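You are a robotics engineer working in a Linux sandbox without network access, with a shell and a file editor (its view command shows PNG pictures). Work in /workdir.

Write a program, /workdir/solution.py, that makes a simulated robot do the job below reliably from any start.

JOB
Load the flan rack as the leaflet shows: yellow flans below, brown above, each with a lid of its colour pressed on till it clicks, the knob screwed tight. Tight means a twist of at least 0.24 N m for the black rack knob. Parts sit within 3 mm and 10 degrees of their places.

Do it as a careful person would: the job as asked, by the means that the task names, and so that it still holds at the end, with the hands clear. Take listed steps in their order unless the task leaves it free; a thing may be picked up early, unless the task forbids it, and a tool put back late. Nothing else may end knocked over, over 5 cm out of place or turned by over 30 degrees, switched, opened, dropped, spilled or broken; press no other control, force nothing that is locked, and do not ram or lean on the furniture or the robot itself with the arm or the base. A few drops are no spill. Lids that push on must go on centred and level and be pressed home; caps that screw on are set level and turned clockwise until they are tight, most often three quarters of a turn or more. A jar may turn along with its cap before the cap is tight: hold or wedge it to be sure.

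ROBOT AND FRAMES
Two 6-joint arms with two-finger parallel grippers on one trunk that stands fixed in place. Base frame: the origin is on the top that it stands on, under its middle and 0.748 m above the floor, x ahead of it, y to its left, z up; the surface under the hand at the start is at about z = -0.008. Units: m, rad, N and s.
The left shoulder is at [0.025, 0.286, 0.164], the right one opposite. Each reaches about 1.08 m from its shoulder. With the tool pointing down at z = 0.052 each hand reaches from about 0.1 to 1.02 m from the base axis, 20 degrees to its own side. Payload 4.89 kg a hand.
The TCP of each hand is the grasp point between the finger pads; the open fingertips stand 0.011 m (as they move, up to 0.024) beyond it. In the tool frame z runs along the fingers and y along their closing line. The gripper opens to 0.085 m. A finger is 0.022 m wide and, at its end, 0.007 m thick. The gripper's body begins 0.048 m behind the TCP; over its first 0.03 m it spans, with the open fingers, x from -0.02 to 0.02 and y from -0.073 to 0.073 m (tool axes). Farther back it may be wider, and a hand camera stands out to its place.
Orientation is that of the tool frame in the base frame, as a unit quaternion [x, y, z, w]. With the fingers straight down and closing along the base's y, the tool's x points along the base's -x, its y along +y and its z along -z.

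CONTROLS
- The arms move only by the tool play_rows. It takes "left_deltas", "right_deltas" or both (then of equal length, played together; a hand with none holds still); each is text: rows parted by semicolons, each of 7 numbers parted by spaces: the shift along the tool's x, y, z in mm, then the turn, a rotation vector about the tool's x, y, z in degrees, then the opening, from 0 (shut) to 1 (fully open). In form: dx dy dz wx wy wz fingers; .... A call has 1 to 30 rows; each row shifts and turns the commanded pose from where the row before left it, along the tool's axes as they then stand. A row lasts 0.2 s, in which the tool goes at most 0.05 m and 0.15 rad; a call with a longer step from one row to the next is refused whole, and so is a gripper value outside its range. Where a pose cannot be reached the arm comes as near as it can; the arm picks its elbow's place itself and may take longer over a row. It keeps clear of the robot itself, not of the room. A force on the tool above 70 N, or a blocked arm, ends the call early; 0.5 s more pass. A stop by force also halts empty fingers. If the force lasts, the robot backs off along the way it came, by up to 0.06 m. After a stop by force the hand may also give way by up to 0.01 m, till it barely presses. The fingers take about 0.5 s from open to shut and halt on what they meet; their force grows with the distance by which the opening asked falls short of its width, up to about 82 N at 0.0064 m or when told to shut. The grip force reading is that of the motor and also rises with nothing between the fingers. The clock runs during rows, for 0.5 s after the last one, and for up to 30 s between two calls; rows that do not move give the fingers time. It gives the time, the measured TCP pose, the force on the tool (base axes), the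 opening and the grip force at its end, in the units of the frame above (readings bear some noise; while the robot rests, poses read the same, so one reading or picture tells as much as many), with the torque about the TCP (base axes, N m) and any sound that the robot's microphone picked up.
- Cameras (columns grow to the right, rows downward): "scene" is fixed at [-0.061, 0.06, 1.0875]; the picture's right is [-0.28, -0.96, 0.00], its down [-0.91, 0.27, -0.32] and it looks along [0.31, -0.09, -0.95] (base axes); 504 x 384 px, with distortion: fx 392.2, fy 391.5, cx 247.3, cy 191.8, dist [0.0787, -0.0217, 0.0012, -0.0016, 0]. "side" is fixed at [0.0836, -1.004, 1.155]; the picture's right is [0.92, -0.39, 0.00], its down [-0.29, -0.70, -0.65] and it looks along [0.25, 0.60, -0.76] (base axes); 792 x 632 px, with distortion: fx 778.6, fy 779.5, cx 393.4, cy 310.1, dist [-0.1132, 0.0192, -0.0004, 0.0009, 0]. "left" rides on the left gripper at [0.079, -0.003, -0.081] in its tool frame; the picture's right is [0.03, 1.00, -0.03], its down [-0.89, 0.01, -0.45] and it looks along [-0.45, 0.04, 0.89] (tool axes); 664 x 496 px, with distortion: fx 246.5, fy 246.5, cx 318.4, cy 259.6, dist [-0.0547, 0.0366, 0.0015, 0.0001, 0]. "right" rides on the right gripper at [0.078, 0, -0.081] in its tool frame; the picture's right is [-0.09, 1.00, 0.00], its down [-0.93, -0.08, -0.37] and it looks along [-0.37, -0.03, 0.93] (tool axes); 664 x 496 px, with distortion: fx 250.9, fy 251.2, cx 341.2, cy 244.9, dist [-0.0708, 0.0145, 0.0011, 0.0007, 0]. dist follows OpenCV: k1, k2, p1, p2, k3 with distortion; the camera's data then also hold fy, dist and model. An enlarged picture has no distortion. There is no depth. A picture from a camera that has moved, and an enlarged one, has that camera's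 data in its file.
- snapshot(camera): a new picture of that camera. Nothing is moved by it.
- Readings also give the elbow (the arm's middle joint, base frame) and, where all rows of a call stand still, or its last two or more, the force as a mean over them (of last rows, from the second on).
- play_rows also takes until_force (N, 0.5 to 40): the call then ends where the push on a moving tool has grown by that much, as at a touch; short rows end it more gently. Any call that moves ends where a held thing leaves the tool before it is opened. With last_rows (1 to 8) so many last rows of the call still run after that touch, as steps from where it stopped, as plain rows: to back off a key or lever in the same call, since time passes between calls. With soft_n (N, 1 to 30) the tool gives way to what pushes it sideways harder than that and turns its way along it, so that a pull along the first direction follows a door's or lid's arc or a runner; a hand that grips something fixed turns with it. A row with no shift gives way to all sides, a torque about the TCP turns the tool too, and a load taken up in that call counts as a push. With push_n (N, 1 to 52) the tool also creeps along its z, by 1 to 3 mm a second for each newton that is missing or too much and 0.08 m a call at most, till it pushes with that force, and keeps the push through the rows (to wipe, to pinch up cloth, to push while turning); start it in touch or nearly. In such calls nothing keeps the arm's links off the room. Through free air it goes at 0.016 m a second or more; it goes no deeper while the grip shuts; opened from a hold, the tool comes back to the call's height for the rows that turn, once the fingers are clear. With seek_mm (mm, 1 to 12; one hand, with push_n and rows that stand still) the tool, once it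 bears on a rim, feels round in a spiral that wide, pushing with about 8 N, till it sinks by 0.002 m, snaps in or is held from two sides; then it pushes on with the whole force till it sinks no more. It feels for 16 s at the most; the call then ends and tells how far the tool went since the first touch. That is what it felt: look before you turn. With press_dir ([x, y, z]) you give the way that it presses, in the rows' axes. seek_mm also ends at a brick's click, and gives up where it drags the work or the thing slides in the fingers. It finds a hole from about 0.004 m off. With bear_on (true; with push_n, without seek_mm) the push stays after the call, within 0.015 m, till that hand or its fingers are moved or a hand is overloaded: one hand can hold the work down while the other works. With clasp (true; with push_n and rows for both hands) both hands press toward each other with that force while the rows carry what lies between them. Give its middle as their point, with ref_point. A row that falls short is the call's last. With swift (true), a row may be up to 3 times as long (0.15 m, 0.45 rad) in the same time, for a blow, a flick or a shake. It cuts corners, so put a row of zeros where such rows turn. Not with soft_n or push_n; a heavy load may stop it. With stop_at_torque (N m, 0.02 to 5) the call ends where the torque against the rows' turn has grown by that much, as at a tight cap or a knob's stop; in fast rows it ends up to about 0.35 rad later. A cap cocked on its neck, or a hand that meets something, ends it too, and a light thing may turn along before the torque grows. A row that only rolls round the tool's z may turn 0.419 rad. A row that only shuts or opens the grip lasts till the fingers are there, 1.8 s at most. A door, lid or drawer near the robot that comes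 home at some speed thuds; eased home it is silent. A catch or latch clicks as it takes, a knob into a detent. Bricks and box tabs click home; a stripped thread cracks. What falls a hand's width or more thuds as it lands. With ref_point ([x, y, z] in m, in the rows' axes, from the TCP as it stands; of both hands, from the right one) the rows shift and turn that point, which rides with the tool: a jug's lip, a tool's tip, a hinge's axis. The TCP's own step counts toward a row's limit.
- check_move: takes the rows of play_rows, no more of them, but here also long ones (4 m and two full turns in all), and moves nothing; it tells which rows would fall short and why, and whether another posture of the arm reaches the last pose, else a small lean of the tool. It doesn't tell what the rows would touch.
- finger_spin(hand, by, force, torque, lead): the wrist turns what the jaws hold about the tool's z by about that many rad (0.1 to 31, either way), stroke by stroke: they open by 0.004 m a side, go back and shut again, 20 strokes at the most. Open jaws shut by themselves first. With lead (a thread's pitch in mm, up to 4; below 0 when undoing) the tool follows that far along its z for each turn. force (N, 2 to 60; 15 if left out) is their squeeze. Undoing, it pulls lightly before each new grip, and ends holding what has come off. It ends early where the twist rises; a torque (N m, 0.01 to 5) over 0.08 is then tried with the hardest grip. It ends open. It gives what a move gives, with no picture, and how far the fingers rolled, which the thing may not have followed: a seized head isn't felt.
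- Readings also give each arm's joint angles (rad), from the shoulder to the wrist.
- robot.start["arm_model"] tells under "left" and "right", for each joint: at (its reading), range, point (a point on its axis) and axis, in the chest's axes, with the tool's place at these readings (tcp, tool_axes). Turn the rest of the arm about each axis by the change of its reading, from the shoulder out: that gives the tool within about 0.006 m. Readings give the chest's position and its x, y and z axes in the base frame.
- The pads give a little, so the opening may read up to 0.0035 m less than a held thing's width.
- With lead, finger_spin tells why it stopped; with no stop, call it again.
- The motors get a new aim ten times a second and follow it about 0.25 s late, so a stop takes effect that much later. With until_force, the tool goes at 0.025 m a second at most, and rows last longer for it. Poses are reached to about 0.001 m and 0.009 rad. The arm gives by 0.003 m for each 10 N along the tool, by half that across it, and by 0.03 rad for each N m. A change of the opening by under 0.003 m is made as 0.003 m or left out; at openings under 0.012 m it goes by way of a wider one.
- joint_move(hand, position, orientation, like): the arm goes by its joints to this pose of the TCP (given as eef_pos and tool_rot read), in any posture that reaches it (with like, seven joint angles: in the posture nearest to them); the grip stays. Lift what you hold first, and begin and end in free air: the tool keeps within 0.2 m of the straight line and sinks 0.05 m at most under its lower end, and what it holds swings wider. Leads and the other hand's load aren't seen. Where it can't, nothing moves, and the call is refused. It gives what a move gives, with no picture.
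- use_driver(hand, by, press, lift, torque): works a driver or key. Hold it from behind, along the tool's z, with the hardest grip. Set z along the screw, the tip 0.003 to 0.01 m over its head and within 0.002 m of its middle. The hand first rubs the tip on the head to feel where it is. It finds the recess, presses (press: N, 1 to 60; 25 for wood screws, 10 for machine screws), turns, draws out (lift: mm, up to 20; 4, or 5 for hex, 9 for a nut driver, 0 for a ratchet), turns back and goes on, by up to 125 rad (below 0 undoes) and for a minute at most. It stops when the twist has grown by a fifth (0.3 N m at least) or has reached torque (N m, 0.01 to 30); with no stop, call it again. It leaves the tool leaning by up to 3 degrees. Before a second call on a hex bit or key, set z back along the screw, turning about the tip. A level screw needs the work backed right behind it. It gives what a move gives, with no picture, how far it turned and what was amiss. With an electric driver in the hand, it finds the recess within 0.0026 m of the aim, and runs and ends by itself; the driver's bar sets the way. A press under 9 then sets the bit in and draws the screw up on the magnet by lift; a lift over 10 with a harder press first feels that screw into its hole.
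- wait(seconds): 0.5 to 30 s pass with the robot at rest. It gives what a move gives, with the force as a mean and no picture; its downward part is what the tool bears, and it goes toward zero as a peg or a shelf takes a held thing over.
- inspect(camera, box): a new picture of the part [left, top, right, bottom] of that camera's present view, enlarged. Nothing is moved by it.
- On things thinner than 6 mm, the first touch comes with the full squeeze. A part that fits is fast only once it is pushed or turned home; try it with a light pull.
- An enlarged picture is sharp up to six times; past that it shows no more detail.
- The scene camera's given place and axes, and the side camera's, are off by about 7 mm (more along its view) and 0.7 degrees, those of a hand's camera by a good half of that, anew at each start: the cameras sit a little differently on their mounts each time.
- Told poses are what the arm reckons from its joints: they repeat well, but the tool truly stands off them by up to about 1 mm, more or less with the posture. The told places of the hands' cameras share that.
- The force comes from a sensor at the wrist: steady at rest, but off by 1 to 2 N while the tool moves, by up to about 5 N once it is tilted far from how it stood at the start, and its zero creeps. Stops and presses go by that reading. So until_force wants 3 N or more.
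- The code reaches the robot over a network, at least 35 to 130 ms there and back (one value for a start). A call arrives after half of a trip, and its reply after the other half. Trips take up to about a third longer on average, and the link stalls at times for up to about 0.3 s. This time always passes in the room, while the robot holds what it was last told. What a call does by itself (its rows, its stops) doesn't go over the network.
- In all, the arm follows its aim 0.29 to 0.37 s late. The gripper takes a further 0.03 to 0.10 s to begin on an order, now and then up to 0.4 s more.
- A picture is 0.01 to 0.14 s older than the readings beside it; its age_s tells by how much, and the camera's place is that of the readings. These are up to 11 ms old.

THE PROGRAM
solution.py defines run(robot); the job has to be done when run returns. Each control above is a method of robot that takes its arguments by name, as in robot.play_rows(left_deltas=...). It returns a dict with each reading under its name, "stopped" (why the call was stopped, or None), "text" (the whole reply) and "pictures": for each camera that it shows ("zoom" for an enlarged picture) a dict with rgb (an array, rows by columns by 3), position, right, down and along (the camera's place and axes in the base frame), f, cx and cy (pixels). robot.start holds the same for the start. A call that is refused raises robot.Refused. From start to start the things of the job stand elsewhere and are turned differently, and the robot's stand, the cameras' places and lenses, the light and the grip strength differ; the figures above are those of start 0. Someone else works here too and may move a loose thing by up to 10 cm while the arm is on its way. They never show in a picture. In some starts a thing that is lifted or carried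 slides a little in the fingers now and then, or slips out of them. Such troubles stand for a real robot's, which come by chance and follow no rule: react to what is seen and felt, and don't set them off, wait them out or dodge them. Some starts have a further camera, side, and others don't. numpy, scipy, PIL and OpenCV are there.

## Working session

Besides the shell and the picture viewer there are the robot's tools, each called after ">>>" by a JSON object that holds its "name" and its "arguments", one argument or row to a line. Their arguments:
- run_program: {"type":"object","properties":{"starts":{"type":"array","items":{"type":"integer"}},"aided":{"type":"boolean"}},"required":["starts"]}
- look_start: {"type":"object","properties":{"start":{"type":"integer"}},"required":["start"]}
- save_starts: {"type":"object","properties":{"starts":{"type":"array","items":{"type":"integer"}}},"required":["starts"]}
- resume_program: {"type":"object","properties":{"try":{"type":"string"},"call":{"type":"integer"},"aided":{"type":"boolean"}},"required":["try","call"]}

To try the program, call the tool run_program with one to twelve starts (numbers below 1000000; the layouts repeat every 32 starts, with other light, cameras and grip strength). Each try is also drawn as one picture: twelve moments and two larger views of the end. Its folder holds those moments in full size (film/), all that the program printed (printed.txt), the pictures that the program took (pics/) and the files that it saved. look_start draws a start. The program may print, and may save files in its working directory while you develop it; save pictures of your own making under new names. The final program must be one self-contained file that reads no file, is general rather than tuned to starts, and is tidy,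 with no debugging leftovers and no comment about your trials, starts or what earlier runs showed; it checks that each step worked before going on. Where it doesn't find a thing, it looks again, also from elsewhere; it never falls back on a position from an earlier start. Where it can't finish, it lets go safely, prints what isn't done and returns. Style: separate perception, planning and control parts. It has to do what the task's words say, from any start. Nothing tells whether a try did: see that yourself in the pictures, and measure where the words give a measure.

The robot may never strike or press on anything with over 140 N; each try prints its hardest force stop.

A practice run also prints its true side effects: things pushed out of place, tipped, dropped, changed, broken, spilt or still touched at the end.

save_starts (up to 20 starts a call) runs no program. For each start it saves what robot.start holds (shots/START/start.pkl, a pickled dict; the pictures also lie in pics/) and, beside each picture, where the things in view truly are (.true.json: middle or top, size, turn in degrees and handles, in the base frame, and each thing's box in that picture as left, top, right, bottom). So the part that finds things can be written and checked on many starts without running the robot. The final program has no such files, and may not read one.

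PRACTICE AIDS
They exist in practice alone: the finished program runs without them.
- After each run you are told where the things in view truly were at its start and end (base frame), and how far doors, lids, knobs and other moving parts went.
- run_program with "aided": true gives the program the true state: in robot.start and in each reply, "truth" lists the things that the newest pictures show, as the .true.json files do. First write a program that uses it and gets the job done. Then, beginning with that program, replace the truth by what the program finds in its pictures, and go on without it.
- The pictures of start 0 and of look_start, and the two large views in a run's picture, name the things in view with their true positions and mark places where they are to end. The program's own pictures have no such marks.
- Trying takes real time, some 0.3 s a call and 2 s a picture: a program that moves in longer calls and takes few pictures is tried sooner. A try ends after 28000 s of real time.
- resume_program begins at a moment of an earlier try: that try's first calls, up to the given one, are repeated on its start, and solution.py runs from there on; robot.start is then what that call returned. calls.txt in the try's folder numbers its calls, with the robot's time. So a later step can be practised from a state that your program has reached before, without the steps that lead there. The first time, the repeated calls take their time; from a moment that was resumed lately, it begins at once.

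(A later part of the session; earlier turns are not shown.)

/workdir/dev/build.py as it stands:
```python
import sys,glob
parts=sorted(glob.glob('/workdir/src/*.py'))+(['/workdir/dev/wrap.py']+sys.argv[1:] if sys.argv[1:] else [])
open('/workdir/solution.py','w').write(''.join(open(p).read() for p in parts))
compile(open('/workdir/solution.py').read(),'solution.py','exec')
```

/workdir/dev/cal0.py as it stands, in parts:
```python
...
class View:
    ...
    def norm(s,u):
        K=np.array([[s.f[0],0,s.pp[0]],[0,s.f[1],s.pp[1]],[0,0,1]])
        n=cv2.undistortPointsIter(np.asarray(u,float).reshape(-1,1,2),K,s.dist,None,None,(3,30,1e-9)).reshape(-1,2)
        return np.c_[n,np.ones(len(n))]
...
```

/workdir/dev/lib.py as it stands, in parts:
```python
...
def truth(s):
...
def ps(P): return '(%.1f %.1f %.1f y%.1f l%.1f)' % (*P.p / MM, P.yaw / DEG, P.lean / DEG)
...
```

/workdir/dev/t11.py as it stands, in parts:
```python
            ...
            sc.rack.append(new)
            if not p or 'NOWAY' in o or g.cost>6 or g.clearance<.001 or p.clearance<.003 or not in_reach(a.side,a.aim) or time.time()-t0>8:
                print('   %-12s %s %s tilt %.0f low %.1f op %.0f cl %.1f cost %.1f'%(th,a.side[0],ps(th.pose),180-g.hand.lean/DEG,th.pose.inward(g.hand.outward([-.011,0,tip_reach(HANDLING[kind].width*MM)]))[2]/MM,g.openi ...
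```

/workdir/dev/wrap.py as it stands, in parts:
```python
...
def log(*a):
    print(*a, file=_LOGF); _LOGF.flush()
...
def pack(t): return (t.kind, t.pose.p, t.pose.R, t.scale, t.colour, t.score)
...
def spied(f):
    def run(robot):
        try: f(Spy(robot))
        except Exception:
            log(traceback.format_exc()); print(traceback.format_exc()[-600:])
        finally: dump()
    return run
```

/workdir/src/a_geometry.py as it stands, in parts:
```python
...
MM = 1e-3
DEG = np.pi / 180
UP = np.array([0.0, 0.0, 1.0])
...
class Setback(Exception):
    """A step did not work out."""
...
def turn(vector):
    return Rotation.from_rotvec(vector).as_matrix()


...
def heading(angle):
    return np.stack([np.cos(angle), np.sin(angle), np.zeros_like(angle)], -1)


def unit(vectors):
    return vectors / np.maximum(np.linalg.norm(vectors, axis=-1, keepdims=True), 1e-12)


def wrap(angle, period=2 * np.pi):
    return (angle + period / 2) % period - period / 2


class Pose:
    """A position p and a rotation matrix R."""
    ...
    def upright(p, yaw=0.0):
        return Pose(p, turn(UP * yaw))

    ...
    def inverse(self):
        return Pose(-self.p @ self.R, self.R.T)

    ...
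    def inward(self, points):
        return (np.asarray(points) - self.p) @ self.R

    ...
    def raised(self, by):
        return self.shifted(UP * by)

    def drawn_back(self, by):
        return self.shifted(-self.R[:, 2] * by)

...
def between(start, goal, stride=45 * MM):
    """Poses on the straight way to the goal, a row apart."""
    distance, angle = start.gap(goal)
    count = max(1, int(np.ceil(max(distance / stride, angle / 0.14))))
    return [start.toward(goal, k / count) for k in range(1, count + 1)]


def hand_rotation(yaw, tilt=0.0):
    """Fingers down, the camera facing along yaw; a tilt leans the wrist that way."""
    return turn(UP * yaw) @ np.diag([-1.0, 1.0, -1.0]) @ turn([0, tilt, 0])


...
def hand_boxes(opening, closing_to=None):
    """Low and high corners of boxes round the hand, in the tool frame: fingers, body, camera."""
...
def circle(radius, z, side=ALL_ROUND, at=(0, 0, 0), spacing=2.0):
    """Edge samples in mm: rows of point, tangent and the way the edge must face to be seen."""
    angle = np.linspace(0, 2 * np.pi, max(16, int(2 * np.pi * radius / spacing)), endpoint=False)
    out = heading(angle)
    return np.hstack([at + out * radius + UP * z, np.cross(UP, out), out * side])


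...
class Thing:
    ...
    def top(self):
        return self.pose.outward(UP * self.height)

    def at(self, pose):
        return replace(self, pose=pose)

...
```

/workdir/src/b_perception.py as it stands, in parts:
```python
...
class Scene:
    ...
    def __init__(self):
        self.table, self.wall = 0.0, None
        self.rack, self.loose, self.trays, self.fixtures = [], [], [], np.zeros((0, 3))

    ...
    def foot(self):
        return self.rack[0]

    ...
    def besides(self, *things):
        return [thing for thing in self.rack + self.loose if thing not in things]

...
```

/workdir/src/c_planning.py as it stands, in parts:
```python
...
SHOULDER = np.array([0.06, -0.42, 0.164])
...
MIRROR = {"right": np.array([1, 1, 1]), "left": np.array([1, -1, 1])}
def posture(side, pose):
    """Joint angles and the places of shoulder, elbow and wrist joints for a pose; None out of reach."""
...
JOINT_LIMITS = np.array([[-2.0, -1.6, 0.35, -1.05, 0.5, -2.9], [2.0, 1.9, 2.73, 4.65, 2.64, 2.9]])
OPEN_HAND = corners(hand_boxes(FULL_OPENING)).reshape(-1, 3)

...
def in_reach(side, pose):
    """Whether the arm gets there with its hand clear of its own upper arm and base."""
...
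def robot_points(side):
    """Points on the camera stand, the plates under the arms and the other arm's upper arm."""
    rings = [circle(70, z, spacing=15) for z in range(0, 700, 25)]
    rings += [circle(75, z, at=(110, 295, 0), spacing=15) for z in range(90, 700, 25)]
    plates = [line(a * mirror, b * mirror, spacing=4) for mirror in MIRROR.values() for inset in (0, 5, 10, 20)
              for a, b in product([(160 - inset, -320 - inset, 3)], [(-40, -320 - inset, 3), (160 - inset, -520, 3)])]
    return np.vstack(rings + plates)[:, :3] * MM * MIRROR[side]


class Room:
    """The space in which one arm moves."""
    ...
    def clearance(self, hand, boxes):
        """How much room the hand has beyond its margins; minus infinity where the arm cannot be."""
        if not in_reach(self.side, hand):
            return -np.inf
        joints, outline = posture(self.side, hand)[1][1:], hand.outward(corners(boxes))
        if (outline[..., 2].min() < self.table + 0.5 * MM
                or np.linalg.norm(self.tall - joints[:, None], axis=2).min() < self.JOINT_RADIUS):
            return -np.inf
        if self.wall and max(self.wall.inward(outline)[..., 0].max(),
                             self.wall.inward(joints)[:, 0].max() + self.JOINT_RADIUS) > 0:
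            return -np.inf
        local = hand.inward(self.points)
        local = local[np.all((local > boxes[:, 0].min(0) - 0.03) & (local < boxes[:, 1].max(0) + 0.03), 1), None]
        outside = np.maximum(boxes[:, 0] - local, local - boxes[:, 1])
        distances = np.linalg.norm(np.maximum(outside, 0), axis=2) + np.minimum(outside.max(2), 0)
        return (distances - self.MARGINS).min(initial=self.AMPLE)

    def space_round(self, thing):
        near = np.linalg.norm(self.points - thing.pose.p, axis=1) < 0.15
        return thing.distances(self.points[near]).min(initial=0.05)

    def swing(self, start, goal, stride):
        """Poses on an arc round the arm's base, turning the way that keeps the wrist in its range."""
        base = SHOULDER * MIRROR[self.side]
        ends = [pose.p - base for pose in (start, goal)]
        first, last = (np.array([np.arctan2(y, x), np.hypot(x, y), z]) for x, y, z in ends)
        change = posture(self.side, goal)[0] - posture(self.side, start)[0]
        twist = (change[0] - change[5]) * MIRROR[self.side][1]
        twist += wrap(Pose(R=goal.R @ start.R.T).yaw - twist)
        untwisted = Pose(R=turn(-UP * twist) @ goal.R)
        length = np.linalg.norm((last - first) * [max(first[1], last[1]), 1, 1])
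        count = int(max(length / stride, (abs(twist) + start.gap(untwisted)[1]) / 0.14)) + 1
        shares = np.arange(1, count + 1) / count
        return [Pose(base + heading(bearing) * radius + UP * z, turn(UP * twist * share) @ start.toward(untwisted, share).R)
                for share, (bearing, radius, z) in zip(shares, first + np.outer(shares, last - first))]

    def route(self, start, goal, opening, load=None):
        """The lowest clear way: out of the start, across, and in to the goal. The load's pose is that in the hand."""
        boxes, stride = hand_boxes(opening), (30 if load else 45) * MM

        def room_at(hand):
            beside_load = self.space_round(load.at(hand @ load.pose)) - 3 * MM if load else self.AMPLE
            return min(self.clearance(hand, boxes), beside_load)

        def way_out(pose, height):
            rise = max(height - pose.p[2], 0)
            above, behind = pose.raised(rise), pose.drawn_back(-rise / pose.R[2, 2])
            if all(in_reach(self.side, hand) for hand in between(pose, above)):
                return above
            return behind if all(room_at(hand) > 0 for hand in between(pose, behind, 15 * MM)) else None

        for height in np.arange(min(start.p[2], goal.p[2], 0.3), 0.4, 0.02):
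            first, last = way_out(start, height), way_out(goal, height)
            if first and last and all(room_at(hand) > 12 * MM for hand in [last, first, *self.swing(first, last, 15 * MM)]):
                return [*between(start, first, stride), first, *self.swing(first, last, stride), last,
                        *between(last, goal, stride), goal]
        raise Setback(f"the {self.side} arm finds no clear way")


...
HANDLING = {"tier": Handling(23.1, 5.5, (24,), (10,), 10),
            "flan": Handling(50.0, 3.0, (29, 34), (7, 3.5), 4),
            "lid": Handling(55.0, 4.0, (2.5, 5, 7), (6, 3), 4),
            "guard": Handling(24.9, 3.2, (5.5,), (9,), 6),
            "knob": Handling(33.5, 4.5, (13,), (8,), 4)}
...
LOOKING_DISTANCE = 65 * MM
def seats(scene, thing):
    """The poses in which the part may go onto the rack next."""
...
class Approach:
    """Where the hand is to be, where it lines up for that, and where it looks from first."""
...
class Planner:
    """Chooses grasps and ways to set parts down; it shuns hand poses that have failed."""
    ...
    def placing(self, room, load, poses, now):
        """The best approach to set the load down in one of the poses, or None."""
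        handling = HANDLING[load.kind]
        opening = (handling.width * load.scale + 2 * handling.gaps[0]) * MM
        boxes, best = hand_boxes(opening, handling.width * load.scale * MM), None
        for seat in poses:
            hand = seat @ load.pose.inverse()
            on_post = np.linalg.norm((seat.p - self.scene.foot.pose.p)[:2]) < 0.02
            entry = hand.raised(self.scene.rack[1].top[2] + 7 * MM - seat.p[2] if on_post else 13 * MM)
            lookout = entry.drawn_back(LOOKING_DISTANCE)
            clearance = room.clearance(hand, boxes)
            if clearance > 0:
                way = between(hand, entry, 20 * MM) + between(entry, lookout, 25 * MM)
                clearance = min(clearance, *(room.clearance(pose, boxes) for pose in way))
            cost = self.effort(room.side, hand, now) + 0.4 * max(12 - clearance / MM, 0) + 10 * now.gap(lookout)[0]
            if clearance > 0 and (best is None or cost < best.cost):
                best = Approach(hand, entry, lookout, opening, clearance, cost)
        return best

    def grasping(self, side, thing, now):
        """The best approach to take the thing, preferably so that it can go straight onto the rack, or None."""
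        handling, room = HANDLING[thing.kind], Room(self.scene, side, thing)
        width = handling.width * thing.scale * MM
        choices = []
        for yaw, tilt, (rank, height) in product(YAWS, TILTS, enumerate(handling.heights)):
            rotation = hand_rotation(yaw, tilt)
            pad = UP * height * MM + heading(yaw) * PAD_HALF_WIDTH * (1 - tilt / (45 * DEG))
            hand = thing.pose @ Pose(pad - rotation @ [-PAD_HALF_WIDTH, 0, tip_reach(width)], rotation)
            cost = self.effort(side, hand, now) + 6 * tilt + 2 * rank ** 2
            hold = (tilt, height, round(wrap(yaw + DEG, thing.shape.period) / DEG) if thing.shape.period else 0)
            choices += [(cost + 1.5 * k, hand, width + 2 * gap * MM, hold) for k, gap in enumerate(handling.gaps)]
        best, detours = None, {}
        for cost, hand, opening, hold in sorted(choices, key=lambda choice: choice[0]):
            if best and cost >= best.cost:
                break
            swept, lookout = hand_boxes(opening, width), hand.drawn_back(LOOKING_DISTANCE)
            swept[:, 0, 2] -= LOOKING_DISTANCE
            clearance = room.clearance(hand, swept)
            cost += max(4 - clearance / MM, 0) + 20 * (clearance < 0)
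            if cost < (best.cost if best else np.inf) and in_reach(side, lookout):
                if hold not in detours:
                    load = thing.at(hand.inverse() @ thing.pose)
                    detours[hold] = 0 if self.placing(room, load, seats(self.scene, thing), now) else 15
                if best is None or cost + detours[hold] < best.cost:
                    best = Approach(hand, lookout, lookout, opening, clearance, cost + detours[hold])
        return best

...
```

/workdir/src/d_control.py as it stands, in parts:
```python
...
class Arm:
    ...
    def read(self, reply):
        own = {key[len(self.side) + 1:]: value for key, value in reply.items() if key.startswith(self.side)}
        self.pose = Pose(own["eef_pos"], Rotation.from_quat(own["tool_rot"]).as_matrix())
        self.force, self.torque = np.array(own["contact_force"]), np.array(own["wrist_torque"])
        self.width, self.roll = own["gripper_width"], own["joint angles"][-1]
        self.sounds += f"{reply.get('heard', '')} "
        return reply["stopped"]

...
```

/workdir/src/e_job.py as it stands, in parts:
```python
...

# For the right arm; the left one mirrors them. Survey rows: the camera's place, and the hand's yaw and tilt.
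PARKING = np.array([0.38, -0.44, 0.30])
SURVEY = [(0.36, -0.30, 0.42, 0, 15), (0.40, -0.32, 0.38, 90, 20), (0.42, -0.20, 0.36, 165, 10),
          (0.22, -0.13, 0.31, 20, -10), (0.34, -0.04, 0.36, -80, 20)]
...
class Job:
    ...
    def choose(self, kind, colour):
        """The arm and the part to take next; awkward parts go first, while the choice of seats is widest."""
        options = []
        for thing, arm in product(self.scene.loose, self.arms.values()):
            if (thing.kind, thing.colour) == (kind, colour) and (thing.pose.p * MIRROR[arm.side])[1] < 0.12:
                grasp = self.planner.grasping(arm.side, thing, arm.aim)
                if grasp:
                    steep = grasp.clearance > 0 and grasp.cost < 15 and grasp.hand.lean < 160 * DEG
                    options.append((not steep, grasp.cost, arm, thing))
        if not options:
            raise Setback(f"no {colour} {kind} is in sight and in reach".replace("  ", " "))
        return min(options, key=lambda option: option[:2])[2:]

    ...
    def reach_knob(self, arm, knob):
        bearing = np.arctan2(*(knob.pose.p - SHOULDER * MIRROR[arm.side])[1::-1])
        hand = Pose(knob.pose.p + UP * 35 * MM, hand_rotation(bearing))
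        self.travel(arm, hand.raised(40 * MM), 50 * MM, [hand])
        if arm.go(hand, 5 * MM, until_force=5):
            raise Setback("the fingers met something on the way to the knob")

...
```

View /workdir/dev/m.png

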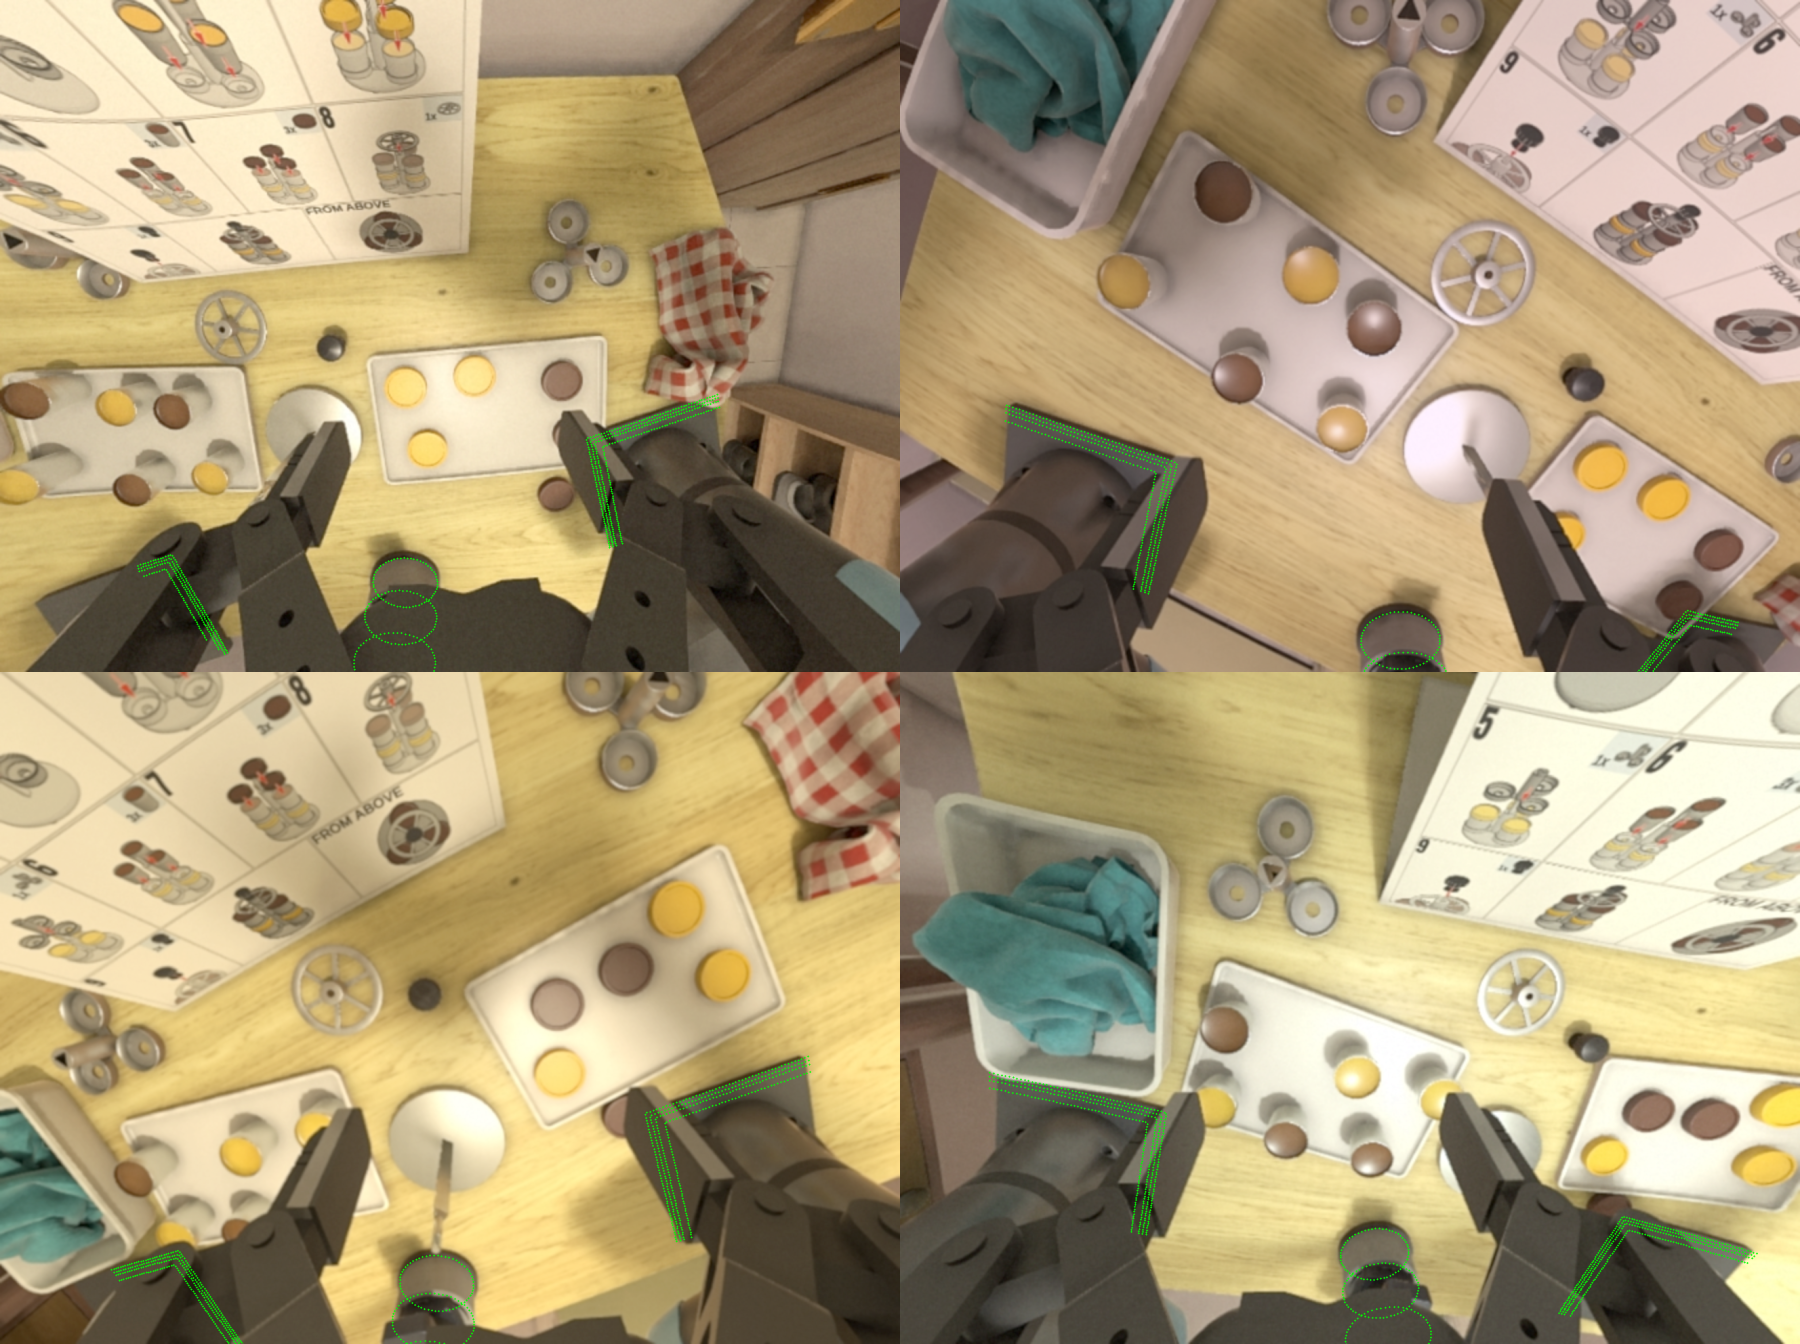

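```bash
cd /workdir && python - <<'EOF'
p='/workdir/src/c_planning.py'; s=open(p).read()
s=s.replace("rings = [circle(70, z, spacing=15) for z in range(0, 700, 25)]","rings = [circle(52, z, spacing=15) for z in range(0, 700, 25)]")
i=s.index("        for height in np.arange(min(start"); j=s.index("        raise Setback(f\"the {self.side} arm finds no")
s=s[:i]+'''        def at_turning_place(pose):
            base, place = SHOULDER * MIRROR[self.side], TURNING_PLACE * MIRROR[self.side] + UP * pose.p[2]
            return Pose(place, turn(UP * (bearing(place - base) - bearing(pose.p - base))) @ pose.R)

        for direct, height in product((True, False), np.arange(min(start.p[2], goal.p[2], 0.3), 0.36, 0.02)):
            first, last = way_out(start, height), way_out(goal, height)
            if not (first and last):
                continue
            stops = [first, last] if direct else [first, at_turning_place(first), at_turning_place(last), last]
            legs = list(zip(stops, stops[1:]))
            if all(map(is_clear, stops)) and all(is_clear(hand) for leg in legs for hand in self.swing(*leg, 15 * MM)):
                across = [hand for a, b in legs for hand in (a, *self.swing(a, b, stride))]
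                return [*between(start, first, stride), *across, last, *between(last, goal, stride), goal]
'''+s[j:]
s=s.replace('''        def room_at(hand):
            beside_load = self.space_round(load.at(hand @ load.pose)) - 3 * MM if load else self.AMPLE
            return min(self.clearance(hand, boxes), beside_load)
''','''        def is_clear(hand, margin=12 * MM):
            return (self.clearance(hand, boxes) > margin
                    and (not load or self.space_round(load.at(hand @ load.pose)) > margin + 3 * MM))
''')
s=s.replace("all(room_at(hand) > 0 for hand in between(pose, behind, 15 * MM))","all(is_clear(hand, 0) for hand in between(pose, behind, 15 * MM))")
s=s.replace('''OPEN_HAND =''','''TURNING_PLACE = np.array([0.35, -0.13, 0.0])
OPEN_HAND =''')
s=s.replace('''        ends = [pose.p - base for pose in (start, goal)]
        first, last = (np.array([np.arctan2(y, x), np.hypot(x, y), z]) for x, y, z in ends)
''','''        first, last = (np.array([bearing(p), np.hypot(*p[:2]), p[2]]) for p in (start.p - base, goal.p - base))
''')
s=s.replace('''heading(bearing) * radius''','''heading(angle) * radius''').replace("for share, (bearing, radius, z)","for share, (angle, radius, z)")
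i=s.index("        handling = HANDLING[load.kind]\n        opening ="); j=s.index("    def grasping")
s=s[:i]+'''        handling, best = HANDLING[load.kind], None
        for gap in handling.gaps:
            opening = (handling.width * load.scale + 2 * gap) * MM
            boxes = hand_boxes(opening)
            for seat in poses:
                hand = seat @ load.pose.inverse()
                on_post = np.linalg.norm((seat.p - self.scene.foot.pose.p)[:2]) < 0.02
                entry = hand.raised(self.scene.rack[1].top[2] + 7 * MM - seat.p[2] if on_post else 13 * MM)
                lookout = entry.drawn_back(LOOKING_DISTANCE)
                effort = self.effort(room.side, hand, now) + min(20 * now.gap(lookout)[0], 1)
                clearance = np.inf
                for pose in [hand, *between(hand, entry, 20 * MM), *between(entry, lookout, 25 * MM)]:
                    clearance = min(clearance, room.clearance(pose, boxes))
                    cost = effort + 0.6 * max(8 - clearance / MM, 0)
                    if clearance < 0 or best and cost >= best.cost:
                        break
                else:
                    best = Approach(hand, entry, lookout, opening, clearance, cost)
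            if best:
                break
        return best

'''+s[j:]
s=s.replace('''                    detours[hold] = 0 if self.placing(room, load, seats(self.scene, thing), now) else 15
                if best is None or cost + detours[hold] < best.cost:
                    best = Approach(hand, lookout, lookout, opening, clearance, cost + detours[hold])''','''                    place = self.placing(room, load, seats(self.scene, thing), hand)
                    onward[hold] = place.cost if place else 15
                if best is None or cost + onward[hold] < best.cost:
                    best = Approach(hand, lookout, lookout, opening, clearance, cost + onward[hold])''').replace("detours","onward")
open(p,'w').write(s)
p='/workdir/src/a_geometry.py'; s=open(p).read()
s=s.replace('''def unit(''','''def bearing(vector):
    return np.arctan2(vector[1], vector[0])


def unit(''')
open(p,'w').write(s)
p='/workdir/src/e_job.py'; s=open(p).read()
s=s.replace("grasp.hand.lean < 160 * DEG","grasp.hand.lean < 170 * DEG")
s=s.replace('''                    steep = grasp.clearance > 0 and grasp.cost < 15 and grasp.hand.lean < 170 * DEG
                    options.append((not steep, grasp.cost, arm, thing))''','''                    options.append((grasp.cost + 12 * grasp.hand.lean, arm, thing))''')
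s=s.replace("key=lambda option: option[:2])[2:]","key=lambda option: option[0])[1:]")
s=s.replace('''        bearing = np.arctan2(*(knob.pose.p - SHOULDER * MIRROR[arm.side])[1::-1])
        hand = Pose(knob.pose.p + UP * 35 * MM, hand_rotation(bearing))''','''        hand = Pose(knob.pose.p + UP * 35 * MM, hand_rotation(bearing(knob.pose.p - SHOULDER * MIRROR[arm.side])))''')
i=s.index("        options = []\n        for thing, arm in product"); j=s.index("        if not options:")
s=s[:i]+'''        options = []
        for thing in self.scene.loose:
            arms = [arm for arm in self.arms.values()
                    if (thing.kind, thing.colour) == (kind, colour) and (thing.pose.p * MIRROR[arm.side])[1] < 0.12]
            grasps = [(grasp, arm) for arm in arms if (grasp := self.planner.grasping(arm.side, thing, arm.aim))]
            if grasps:
                grasp, arm = min(grasps, key=lambda option: option[0].cost)
                options.append((grasp.cost + 12 * grasp.hand.lean, arm, thing))
'''+s[j:]
open(p,'w').write(s)
EOF
cd dev; sed -i 's/g.cost>6 or/g.cost>10 or/; s/p.clearance<.003/p.clearance<.002/' t11.py; export OMP_NUM_THREADS=1; (python t11.py '[0,6,15,19,24]' > o0.txt 2>&1 &  python t11.py '[3,11,17,21,29]' > o1.txt 2>&1; wait); cat o0.txt o1.txt | sed 's/.*22\/257 |//'
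```

```text
start 0 16 2 0
 33/257 12/248 12/248
   yellow flan  l (281.0 121.0 -1.7 y0.0 l0.0) tilt 0 low 28.8 op 65 cl 20.0 cost 15.0 NOPLACE 18/300 15/300 True 3.6s
start 6 16 2 0
 13/257 24/252 12/252 12/252 12/252
   tier         r (388.0 -346.2 -3.7 y113.2 l0.0) tilt 40 low 24.0 op 43 cl 20.0 cost 5.8 place cl 10.4 27/300 NOWAY 21/253 True 2.1s
   yellow lid   r (132.5 -294.6 2.3 y-0.0 l0.0) tilt 40 low 2.5 op 67 cl 0.1 cost 12.5 place cl 7.1 16/137 44/136 True 1.6s
   brown lid    l (179.3 -98.6 2.3 y0.0 l0.0) tilt 15 low 5.0 op 67 cl 0.3 cost 9.2 place cl 7.6 18/300 24/300 15/205 True 6.2s
start 15 16 2 0
 13/257 12/253 12/253 12/253 12/253
   yellow lid   r (202.8 -351.3 0.4 y0.4 l5.2) tilt 36 low 7.1 op 60 cl 0.0 cost 20.4 place cl 7.7 22/183 20/141 True 1.6s
start 19 16 2 0
 13/257 12/252 12/252 12/252 12/252
start 24 16 2 0
 13/257 12/247 12/247 12/247 12/247 12/247
start 3 16 2 0
 13/257 19/255 12/255 12/255 12/255
start 11 16 2 0
 13/257 12/247 12/247 12/247 12/247
start 17 16 2 0
 13/257 32/247 12/247 12/247 12/247
start 21 16 2 0
 13/257 12/247 12/247 12/247 12/247
start 29 16 2 0
 26/257 12/253 12/253 12/253
   yellow lid   r (291.7 -469.1 0.1 y0.3 l7.5) tilt 26 low 4.7 op 63 cl 2.7 cost 12.2 place cl 6.7 32/186 42/163 True 3.0s
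```

```bash
cd /workdir && sed -i 's/rings = \[circle(52, z, spacing=15) for z in range(0, 700, 25)\]/rings = [circle(55 if z < 100 else 40, z, spacing=15) for z in range(0, 700, 25)]/' src/c_planning.py && cd dev && cat > t13.py <<'EOF'
from lib import *
def hs(P): return '(%.1f %.1f %.1f y%.1f t%.1f)' % (*P.p / MM, np.arctan2(-P.R[0, 1], P.R[1, 1]) / DEG, 180 - P.lean / DEG)
s=6; sc=pickle.load(open(f'/tmp/sc{s}.pkl','rb')); T=truth(s)
f=[t for t in T if t.kind=='foot'][0]
for t in sc.rack: t.pose=Pose.upright(t.pose.p,f.pose.yaw-30*DEG)
pl=Planner(sc); park=Pose(PARKING,hand_rotation(0)); th=[t for t in sc.loose if t.kind=='tier' and t.pose.p[1]<0][0]
now=Pose([.34,-.12,.26],hand_rotation(-80*DEG,20*DEG))
g=pl.grasping('right',th,now); print(hs(g.lookout),ps(sc.wall)); R=Room(sc,'right'); B=hand_boxes(.045)
for h in R.swing(now,g.lookout.raised(.18),.04): print(hs(h),R.clearance(h,B),in_reach('right',h),posture('right',h)[0])
for k in range(6): h=g.lookout.raised(.04*k); h2=g.lookout.drawn_back(.05*k); print(in_reach('right',h),R.clearance(h,B),R.clearance(h2,B))
EOF
python t13.py
```

```text
(407.8 -392.4 95.9 y-66.8 t40.0) (628.9 -108.0 -3.7 y-14.5 l0.0)
(360.8 -152.3 262.0 y-78.3 t22.5) 0.02 True [ 0.13 -0.35  2.11  1.73  1.18  1.49]
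(378.1 -185.8 264.0 y-76.7 t25.0) 0.02 True [ 0.   -0.34  2.09  1.65  1.15  1.32]
(391.8 -220.2 265.9 y-75.0 t27.5) 0.02 True [-0.12 -0.33  2.07  1.55  1.13  1.15]
(401.9 -255.0 267.9 y-73.4 t30.0) 0.02 True [-0.23 -0.3   2.04  1.46  1.12  0.99]
(408.5 -290.0 269.9 y-71.7 t32.5) 0.02 True [-0.33 -0.27  2.01  1.36  1.13  0.84]
(411.6 -324.8 271.9 y-70.1 t35.0) 0.02 True [-0.43 -0.24  1.97  1.28  1.15  0.7 ]
(411.3 -359.1 273.9 y-68.4 t37.5) -inf True [-0.52 -0.19  1.93  1.2   1.18  0.57]
(407.8 -392.4 275.9 y-66.8 t40.0) -inf True [-0.59 -0.15  1.89  1.12  1.22  0.46]
True -inf -inf
True -inf -inf
True -inf -inf
True -inf -inf
True -inf -inf
True -inf -inf
```

```bash
cd /workdir && python - <<'EOF'
p='/workdir/src/c_planning.py'; s=open(p).read()
s=s.replace("TURNING_PLACE = np.array([0.35, -0.13, 0.0])","PARKING, TURNING_PLACE = np.array([0.38, -0.39, 0.30]), np.array([0.35, -0.13, 0.0])")
s=s.replace('''    rings += [circle(75, z, at=(110, 295, 0), spacing=15) for z in range(90, 700, 25)]
''','''    rings += [circle(70, z, at=(100, 290, 0), spacing=15) for z in range(90, 700, 25)]
    rings += [circle(75, z, at=PARKING * MIRROR["left"] / MM, spacing=15) for z in range(-20, 320, 25)]
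''').replace("and the other arm's upper arm.","and the other arm when it is parked.")
i=s.index("        if (outline[..., 2].min() < self.table"); j=s.index("        local = hand.inward(self.points)")
s=s[:i]+'''        if (outline[..., 2].min() < self.table + 0.5 * MM
                or np.abs(joints[:, 1]).max() > max(abs(hand.p[1]) + 0.14, 0.45)
                or np.linalg.norm(self.tall - joints[:, None], axis=2).min() < self.JOINT_RADIUS
                or self.wall.inward(joints)[:, 0].max() > -self.JOINT_RADIUS
                or self.wall.inward(outline)[..., 0].max() > 0):
            return -np.inf
'''+s[j:]
s=s.replace("if cost < (best.cost if best else np.inf) and in_reach(side, lookout):","if cost < (best.cost if best else np.inf) and room.clearance(lookout, hand_boxes(opening)) > 0:")
open(p,'w').write(s)
p='/workdir/src/b_perception.py'; s=open(p).read()
s=s.replace("self.table, self.wall = 0.0, None","self.table, self.wall = 0.0, Pose([1, 0, 0])")
open(p,'w').write(s)
p='/workdir/src/e_job.py'; s=open(p).read()
s=s.replace("PARKING = np.array([0.38, -0.44, 0.30])\n","").replace("# For the right arm; the left one mirrors them. Survey rows: the camera's place, and the hand's yaw and tilt.","# The right camera's place and the hand's yaw and tilt for looking round; the left arm mirrors them.")
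open(p,'w').write(s)
EOF
cat > dev/y0.py <<'EOF'

# dev: logging round the real job
_print = print
def print(*a): log('PRINT', *a); _print('#%d' % _ST['n'], *a)
def _attach(views, things):
    for v in views:
        if hasattr(v, 'index'): _PICS[v.index]['things'] += [pack(t) for t in things]
_locate = locate
def locate(thing, views, others, *a, **k):
    f = _locate(thing, views, others, *a, **k); _attach(views[-1:], [f])
    log('    locate', thing, ps(f.pose), 'moved', (f.pose.p - thing.pose.p) / MM, 'dyaw %.1f' % (wrap(f.pose.yaw - thing.pose.yaw) / DEG), 'score %.2f' % f.score); return f
def _after(cls, name, note):
    old = getattr(cls, name)
    def new(s, *a, **k):
        r = old(s, *a, **k); note(s, r, *a, **k); return r
    setattr(cls, name, new)
def _before(cls, name, note):
    old = getattr(cls, name)
    def new(s, *a, **k):
        note(s, *a, **k); return old(s, *a, **k)
    setattr(cls, name, new)
def _stock(s, r, views):
    log('  STOCK table %.1f scale %.3f trays %d wall %s' % (s.table / MM, s.scale, len(s.trays), ps(s.wall)))
    for t in s.besides(): log('     ', 'R' if t in s.rack else ' ', t, ps(t.pose), '%.2f' % t.score)
    _attach(views, s.besides())
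_after(Scene, 'take_stock', _stock)
_after(View, 'remounted', lambda s, r, e: setattr(r, 'index', s.index))
_after(Scene, 'measure_post', lambda s, r, v: (log('  POST', ps(s.foot.pose), '%.3f %.2f' % (s.scale, s.foot.score)), _attach(v, s.rack)))
_fit = fit
def fit(things, views, *a, **k):
    r = _fit(things, views, *a, **k); _ST['score'] = r[0].score; return r
_after(Scene, 'follow_rack', lambda s, r, v, o=(): (log('    rack', ps(s.foot.pose), '%.2f' % _ST['score']), _attach(v, s.rack)))
_before(Job, 'pick', lambda s, arm, t: log('== PICK', t, arm.side, ps(t.pose), 'cpu %.0f' % time.process_time()))
_after(Planner, 'grasping', lambda s, g, side, t, now: log('    grasp', t, side, *([hs(g.hand), 'op %.0f cl %.1f cost %.1f' % (g.opening / MM, g.clearance / MM, g.cost)] if g else [None])))
_after(Job, 'line_up', lambda s, g, arm: log('    place', hs(g.hand), 'op %.0f cl %.1f' % (g.opening / MM, g.clearance / MM), 'seat', ps(g.hand @ arm.load.pose), 'held', arm.load.pose.p / MM))
_after(Job, 'lower', lambda s, h, arm, place: log('    lowered to %.1f' % (h / MM)))
run = spied(run)
EOF
python dev/build.py dev/y0.py; cd dev;  export OMP_NUM_THREADS=1; (python t11.py '[0,6,15,19,24]' > o0.txt 2>&1 &  python t11.py '[3,11,17,21,29]' > o1.txt 2>&1; wait); cat o0.txt o1.txt | sed 's/.*22\/257 |//'
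```

```text
start 0 16 2 0
 33/257 12/248 12/248
start 6 16 2 0
 13/257 12/252 12/252 12/252 12/252
   yellow lid   r (132.5 -294.6 2.3 y-0.0 l0.0) tilt 40 low 2.5 op 67 cl 0.1 cost 12.5 place cl 7.1 16/137 44/136 True 1.7s
   brown lid    l (179.3 -98.6 2.3 y0.0 l0.0) tilt 15 low 5.0 op 67 cl 0.3 cost 9.2 place cl 7.6 17/300 22/300 15/205 True 6.5s
start 15 16 2 0
 13/257 12/253 12/253 12/253 12/253
   yellow lid   r (202.8 -351.3 0.4 y0.4 l5.2) tilt 36 low 7.1 op 60 cl 0.0 cost 20.4 place cl 7.7 22/183 20/141 True 1.7s
start 19 16 2 0
 13/257 12/252 12/252 12/252 12/252
start 24 16 2 0
 13/257 12/247 12/247 12/247 12/247 12/247
start 3 16 2 0
 13/257 12/255 12/255 12/255 12/255 12/255
   tier         r (541.2 -451.0 -0.7 y82.4 l0.0) tilt 40 low 24.0 op 43 cl 20.0 cost 6.4 place cl 11.1 34/300 NOWAY NOWAY True 2.5s
start 11 16 2 0
 13/257 12/247 12/247 12/247 12/247
start 17 16 2 0
 13/257 32/247 12/247 12/247 12/247
start 21 16 2 0
 13/257 12/247 12/247 12/247 12/247
start 29 16 2 0
 20/257 27/253 12/253 12/253 12/253
   tier         r (499.8 -474.5 -2.0 y47.7 l0.0) tilt 40 low 24.0 op 44 cl 20.0 cost 6.7 place cl 7.5 34/300 NOWAY NOWAY True 2.3s
   yellow lid   r (291.7 -469.1 0.1 y0.3 l7.5) tilt 26 low 4.7 op 63 cl 2.7 cost 12.2 place cl 6.7 32/186 42/163 True 2.7s
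   brown lid    r (313.0 -353.4 3.9 y0.0 l0.0) tilt 15 low 2.2 op 69 cl 4.0 cost 3.8 place cl 7.2 NOWAY NOWAY True 1.9s
```

>>> {"name": "run_program", "arguments": {
  "starts": [0,3]
}}

```text
start 0: the program crashed; ended at 4 s after 2 calls; force stops 0; side effects: none; picture: runs/019_start0/film.png
truly, at the start (base frame, m): rack foot middle [0.203, -0.091, 0.068], turned 105.0 degrees; three-cup tier middle [0.462, 0.255, 0.02], turned -86.0 degrees; three-cup tier middle [0.574, -0.408, 0.02], turned -52.0 degrees; egg flan middle [0.205, 0.262, 0.019], turned 29.0 degrees; egg flan middle [0.281, 0.122, 0.019], turned -82.0 degrees; egg flan middle [0.28, 0.024, 0.019], turned 142.0 degrees; coffee flan middle [0.295, 0.266, 0.019], turned 0.0 degrees; coffee flan middle [0.186, 0.176, 0.019], turned -45.0 degrees; coffee flan middle [0.186, 0.075, 0.019], turned 97.0 degrees; spoked lid guard middle [0.412, -0.04, 0.001], turned -81.0 degrees; yellow flan lid middle [0.289, -0.437, 0.004], turned -125.0 degrees; yellow flan lid middle [0.372, -0.404, 0.004], turned 75.0 degrees; yellow flan lid middle [0.244, -0.24, 0.004], turned -85.0 degrees; brown flan lid middle [0.33, -0.338, 0.004], turned -141.0 degrees; brown flan lid middle [0.163, -0.299, -0.002], turned -7.0 degrees; brown flan lid middle [0.319, -0.259, 0.004], turned 110.0 degrees
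truly, at the end (base frame, m): rack foot middle [0.203, -0.091, 0.068], turned 105.0 degrees; three-cup tier middle [0.462, 0.255, 0.02], turned -86.0 degrees; three-cup tier middle [0.574, -0.408, 0.02], turned -52.0 degrees; egg flan middle [0.205, 0.262, 0.019], turned 29.0 degrees; egg flan middle [0.281, 0.122, 0.019], turned -82.0 degrees; egg flan middle [0.28, 0.024, 0.019], turned 142.0 degrees; coffee flan middle [0.295, 0.266, 0.019], turned 0.0 degrees; coffee flan middle [0.186, 0.176, 0.019], turned -45.0 degrees; coffee flan middle [0.186, 0.075, 0.019], turned 97.0 degrees; spoked lid guard middle [0.412, -0.04, 0.001], turned -81.0 degrees; yellow flan lid middle [0.289, -0.437, 0.004], turned -125.0 degrees; yellow flan lid middle [0.372, -0.404, 0.004], turned 75.0 degrees; yellow flan lid middle [0.244, -0.24, 0.004], turned -85.0 degrees; brown flan lid middle [0.33, -0.338, 0.004], turned -141.0 degrees; brown flan lid middle [0.163, -0.299, -0.002], turned -7.0 degrees; brown flan lid middle [0.319, -0.259, 0.004], turned 110.0 degrees
lay_rows(**self.rows(part), **options))
                        ~~~~~~~~~~~~~~~~~~~~^^^^^^^^^^^^^^^^^^^^^^^^^^^^^^
  File "solution.py", line 1405, in call
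    log('#%d' % _ST['n'], 't%.0f' % o['t'], name if name != 'play_rows' else '', ' '.join('%s=%s' % (a.replace('_deltas', ''), np.round(v, 2) if not isinstance(v, (str, bool)) else v) for a, v in short.items()), hs(P),
    ~~~^^^^^^^^^^^^^^^^^^^^^^^^^^^^^^^^^^^^^^^^^^^^^^^^^^^^^^^^^^^^^^^^^^^^^^^^^^^^^^^^^^^^^^^^^^^^^^^^^^^^^^^^^^^^^^^^^^^^^^^^^^^^^^^^^^^^^^^^^^^^^^^^^^^^^^^^^^^^^^^^^^^^^^^^^^^^^^^^^^^^^^^^^^^^^^^^^^^^^^^^^^^^^^^^^^^
        'F', np.array(o[side + '_contact_force']), 'T', np.array(o[side + '_wrist_torque']), 'w%.1f g%.0f' % (o[side + '_gripper_width'] / MM, o[side + '_grasp_force']),
        ^^^^^^^^^^^^^^^^^^^^^^^^^^^^^^^^^^^^^^^^^^^^^^^^^^^^^^^^^^^^^^^^^^^^^^^^^^^^^^^^^^^^^^^^^^^^^^^^^^^^^^^^^^^^^^^^^^^^^^^^^^^^^^^^^^^^^^^^^^^^^^^^^^^^^^^^^^^^^^^^^
        ('STOP<%s>' % o['stopped'].replace('the force on the tool changed by as much as was asked','touch').replace("; the commanded pose now lies on the row's line, as far along as the tool got",' ~').replace('stopped in ','')) if o['stopped'] else '', ' | '.join(extra), {a: v for a, v in o.items() if not _re.match(r'(t$|left|right|chest|text|stopped|pictures|truth)', a)} or '')
        ^^^^^^^^^^^^^^^^^^^^^^^^^^^^^^^^^^^^^^^^^^^^^^^^^^^^^^^^^^^^^^^^^^^^^^^^^^^^^^^^^^^^^^^^^^^^^^^^^^^^^^^^^^^^^^^^^^^^^^^^^^^^^^^^^^^^^^^^^^^^^^^^^^^^^^^^^^^^^^^^^^^^^^^^^^^^^^^^^^^^^^^^^^^^^^^^^^^^^^^^^^^^^^^^^^^^^^^^^^^^^^^^^^^^^^^^^^^^^^^^^^^^^^^^^^^^^^^^^^^^^^^^^^^^^^^^^^^^^^^^^^^^^^^^^^^^^^^^^^^^^^^^^^^^^^^^^^^^^^^^^^^^^^^^^^^^^^^^^^^^^^^^^^^^^^^^^^^^^^^^^^^^^^^^^^^^^^
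  File "solution.py", line 1383, in log
    print(*a, file=_LOGF); _LOGF.flush()
    ~~~~~^^^^^^^^^^^^^^^^
TypeError: print() got an unexpected keyword argument 'file'

During handling of the above exception, another exception occurred:

Traceback (most recent call last):
  File "solution.py", line 1426, in run
    log(traceback.format_exc()); print(traceback.format_exc()[-600:])
    ~~~^^^^^^^^^^^^^^^^^^^^^^^^
  File "solution.py", line 1383, in log
    print(*a, file=_LOGF); _LOGF.flush()
    ~~~~~^^^^^^^^^^^^^^^^
TypeError: print() got an unexpected keyword argument 'file'

start 3: the program crashed; ended at 4 s after 2 calls; force stops 0; side effects: none; picture: runs/019_start3/film.png
truly, at the start (base frame, m): rack foot middle [0.285, -0.063, 0.073], turned -78.0 degrees; three-cup tier middle [0.558, 0.229, 0.026], turned -65.0 degrees; three-cup tier middle [0.53, -0.454, 0.026], turned 112.0 degrees; egg flan middle [0.241, 0.058, 0.025], turned -101.0 degrees; egg flan middle [0.252, 0.151, 0.025], turned -14.0 degrees; egg flan middle [0.351, 0.241, 0.025], turned -80.0 degrees; coffee flan middle [0.255, 0.228, 0.025], turned 162.0 degrees; coffee flan middle [0.32, 0.153, 0.025], turned 176.0 degrees; coffee flan middle [0.353, 0.064, 0.025], turned -48.0 degrees; spoked lid guard middle [0.448, -0.016, 0.008], turned -102.0 degrees; yellow flan lid middle [0.328, -0.435, 0.011], turned 75.0 degrees; yellow flan lid middle [0.287, -0.342, 0.011], turned -152.0 degrees; yellow flan lid middle [0.319, -0.238, 0.011], turned 109.0 degrees; brown flan lid middle [0.393, -0.368, 0.011], turned 99.0 degrees; brown flan lid middle [0.194, -0.414, 0.005], turned -107.0 degrees; brown flan lid middle [0.219, -0.291, 0.011], turned -170.0 degrees
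truly, at the end (base frame, m): rack foot middle [0.285, -0.063, 0.073], turned -78.0 degrees; three-cup tier middle [0.558, 0.229, 0.026], turned -65.0 degrees; three-cup tier middle [0.53, -0.454, 0.026], turned 112.0 degrees; egg flan middle [0.241, 0.058, 0.025], turned -101.0 degrees; egg flan middle [0.252, 0.151, 0.025], turned -14.0 degrees; egg flan middle [0.351, 0.241, 0.025], turned -80.0 degrees; coffee flan middle [0.255, 0.228, 0.025], turned 162.0 degrees; coffee flan middle [0.32, 0.153, 0.025], turned 176.0 degrees; coffee flan middle [0.353, 0.064, 0.025], turned -48.0 degrees; spoked lid guard middle [0.448, -0.016, 0.008], turned -102.0 degrees; yellow flan lid middle [0.328, -0.435, 0.011], turned 75.0 degrees; yellow flan lid middle [0.287, -0.342, 0.011], turned -152.0 degrees; yellow flan lid middle [0.319, -0.238, 0.011], turned 109.0 degrees; brown flan lid middle [0.393, -0.368, 0.011], turned 99.0 degrees; brown flan lid middle [0.194, -0.414, 0.005], turned -107.0 degrees; brown flan lid middle [0.219, -0.291, 0.011], turned -170.0 degrees
lay_rows(**self.rows(part), **options))
                        ~~~~~~~~~~~~~~~~~~~~^^^^^^^^^^^^^^^^^^^^^^^^^^^^^^
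  File "solution.py", line 1405, in call
    log('#%d' % _ST['n'], 't%.0f' % o['t'], name if name != 'play_rows' else '', ' '.join('%s=%s' % (a.replace('_deltas', ''), np.round(v, 2) if not isinstance(v, (str, bool)) else v) for a, v in short.items()), hs(P),
    ~~~^^^^^^^^^^^^^^^^^^^^^^^^^^^^^^^^^^^^^^^^^^^^^^^^^^^^^^^^^^^^^^^^^^^^^^^^^^^^^^^^^^^^^^^^^^^^^^^^^^^^^^^^^^^^^^^^^^^^^^^^^^^^^^^^^^^^^^^^^^^^^^^^^^^^^^^^^^^^^^^^^^^^^^^^^^^^^^^^^^^^^^^^^^^^^^^^^^^^^^^^^^^^^^^^^^^
        'F', np.array(o[side + '_contact_force']), 'T', np.array(o[side + '_wrist_torque']), 'w%.1f g%.0f' % (o[side + '_gripper_width'] / MM, o[side + '_grasp_force']),
        ^^^^^^^^^^^^^^^^^^^^^^^^^^^^^^^^^^^^^^^^^^^^^^^^^^^^^^^^^^^^^^^^^^^^^^^^^^^^^^^^^^^^^^^^^^^^^^^^^^^^^^^^^^^^^^^^^^^^^^^^^^^^^^^^^^^^^^^^^^^^^^^^^^^^^^^^^^^^^^^^^
        ('STOP<%s>' % o['stopped'].replace('the force on the tool changed by as much as was asked','touch').replace("; the commanded pose now lies on the row's line, as far along as the tool got",' ~').replace('stopped in ','')) if o['stopped'] else '', ' | '.join(extra), {a: v for a, v in o.items() if not _re.match(r'(t$|left|right|chest|text|stopped|pictures|truth)', a)} or '')
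        ^^^^^^^^^^^^^^^^^^^^^^^^^^^^^^^^^^^^^^^^^^^^^^^^^^^^^^^^^^^^^^^^^^^^^^^^^^^^^^^^^^^^^^^^^^^^^^^^^^^^^^^^^^^^^^^^^^^^^^^^^^^^^^^^^^^^^^^^^^^^^^^^^^^^^^^^^^^^^^^^^^^^^^^^^^^^^^^^^^^^^^^^^^^^^^^^^^^^^^^^^^^^^^^^^^^^^^^^^^^^^^^^^^^^^^^^^^^^^^^^^^^^^^^^^^^^^^^^^^^^^^^^^^^^^^^^^^^^^^^^^^^^^^^^^^^^^^^^^^^^^^^^^^^^^^^^^^^^^^^^^^^^^^^^^^^^^^^^^^^^^^^^^^^^^^^^^^^^^^^^^^^^^^^^^^^^^^
  File "solution.py", line 1383, in log
    print(*a, file=_LOGF); _LOGF.flush()
    ~~~~~^^^^^^^^^^^^^^^^
TypeError: print() got an unexpected keyword argument 'file'

During handling of the above exception, another exception occurred:

Traceback (most recent call last):
  File "solution.py", line 1426, in run
    log(traceback.format_exc()); print(traceback.format_exc()[-600:])
    ~~~^^^^^^^^^^^^^^^^^^^^^^^^
  File "solution.py", line 1383, in log
    print(*a, file=_LOGF); _LOGF.flush()
    ~~~~~^^^^^^^^^^^^^^^^
TypeError: print() got an unexpected keyword argument 'file'
```

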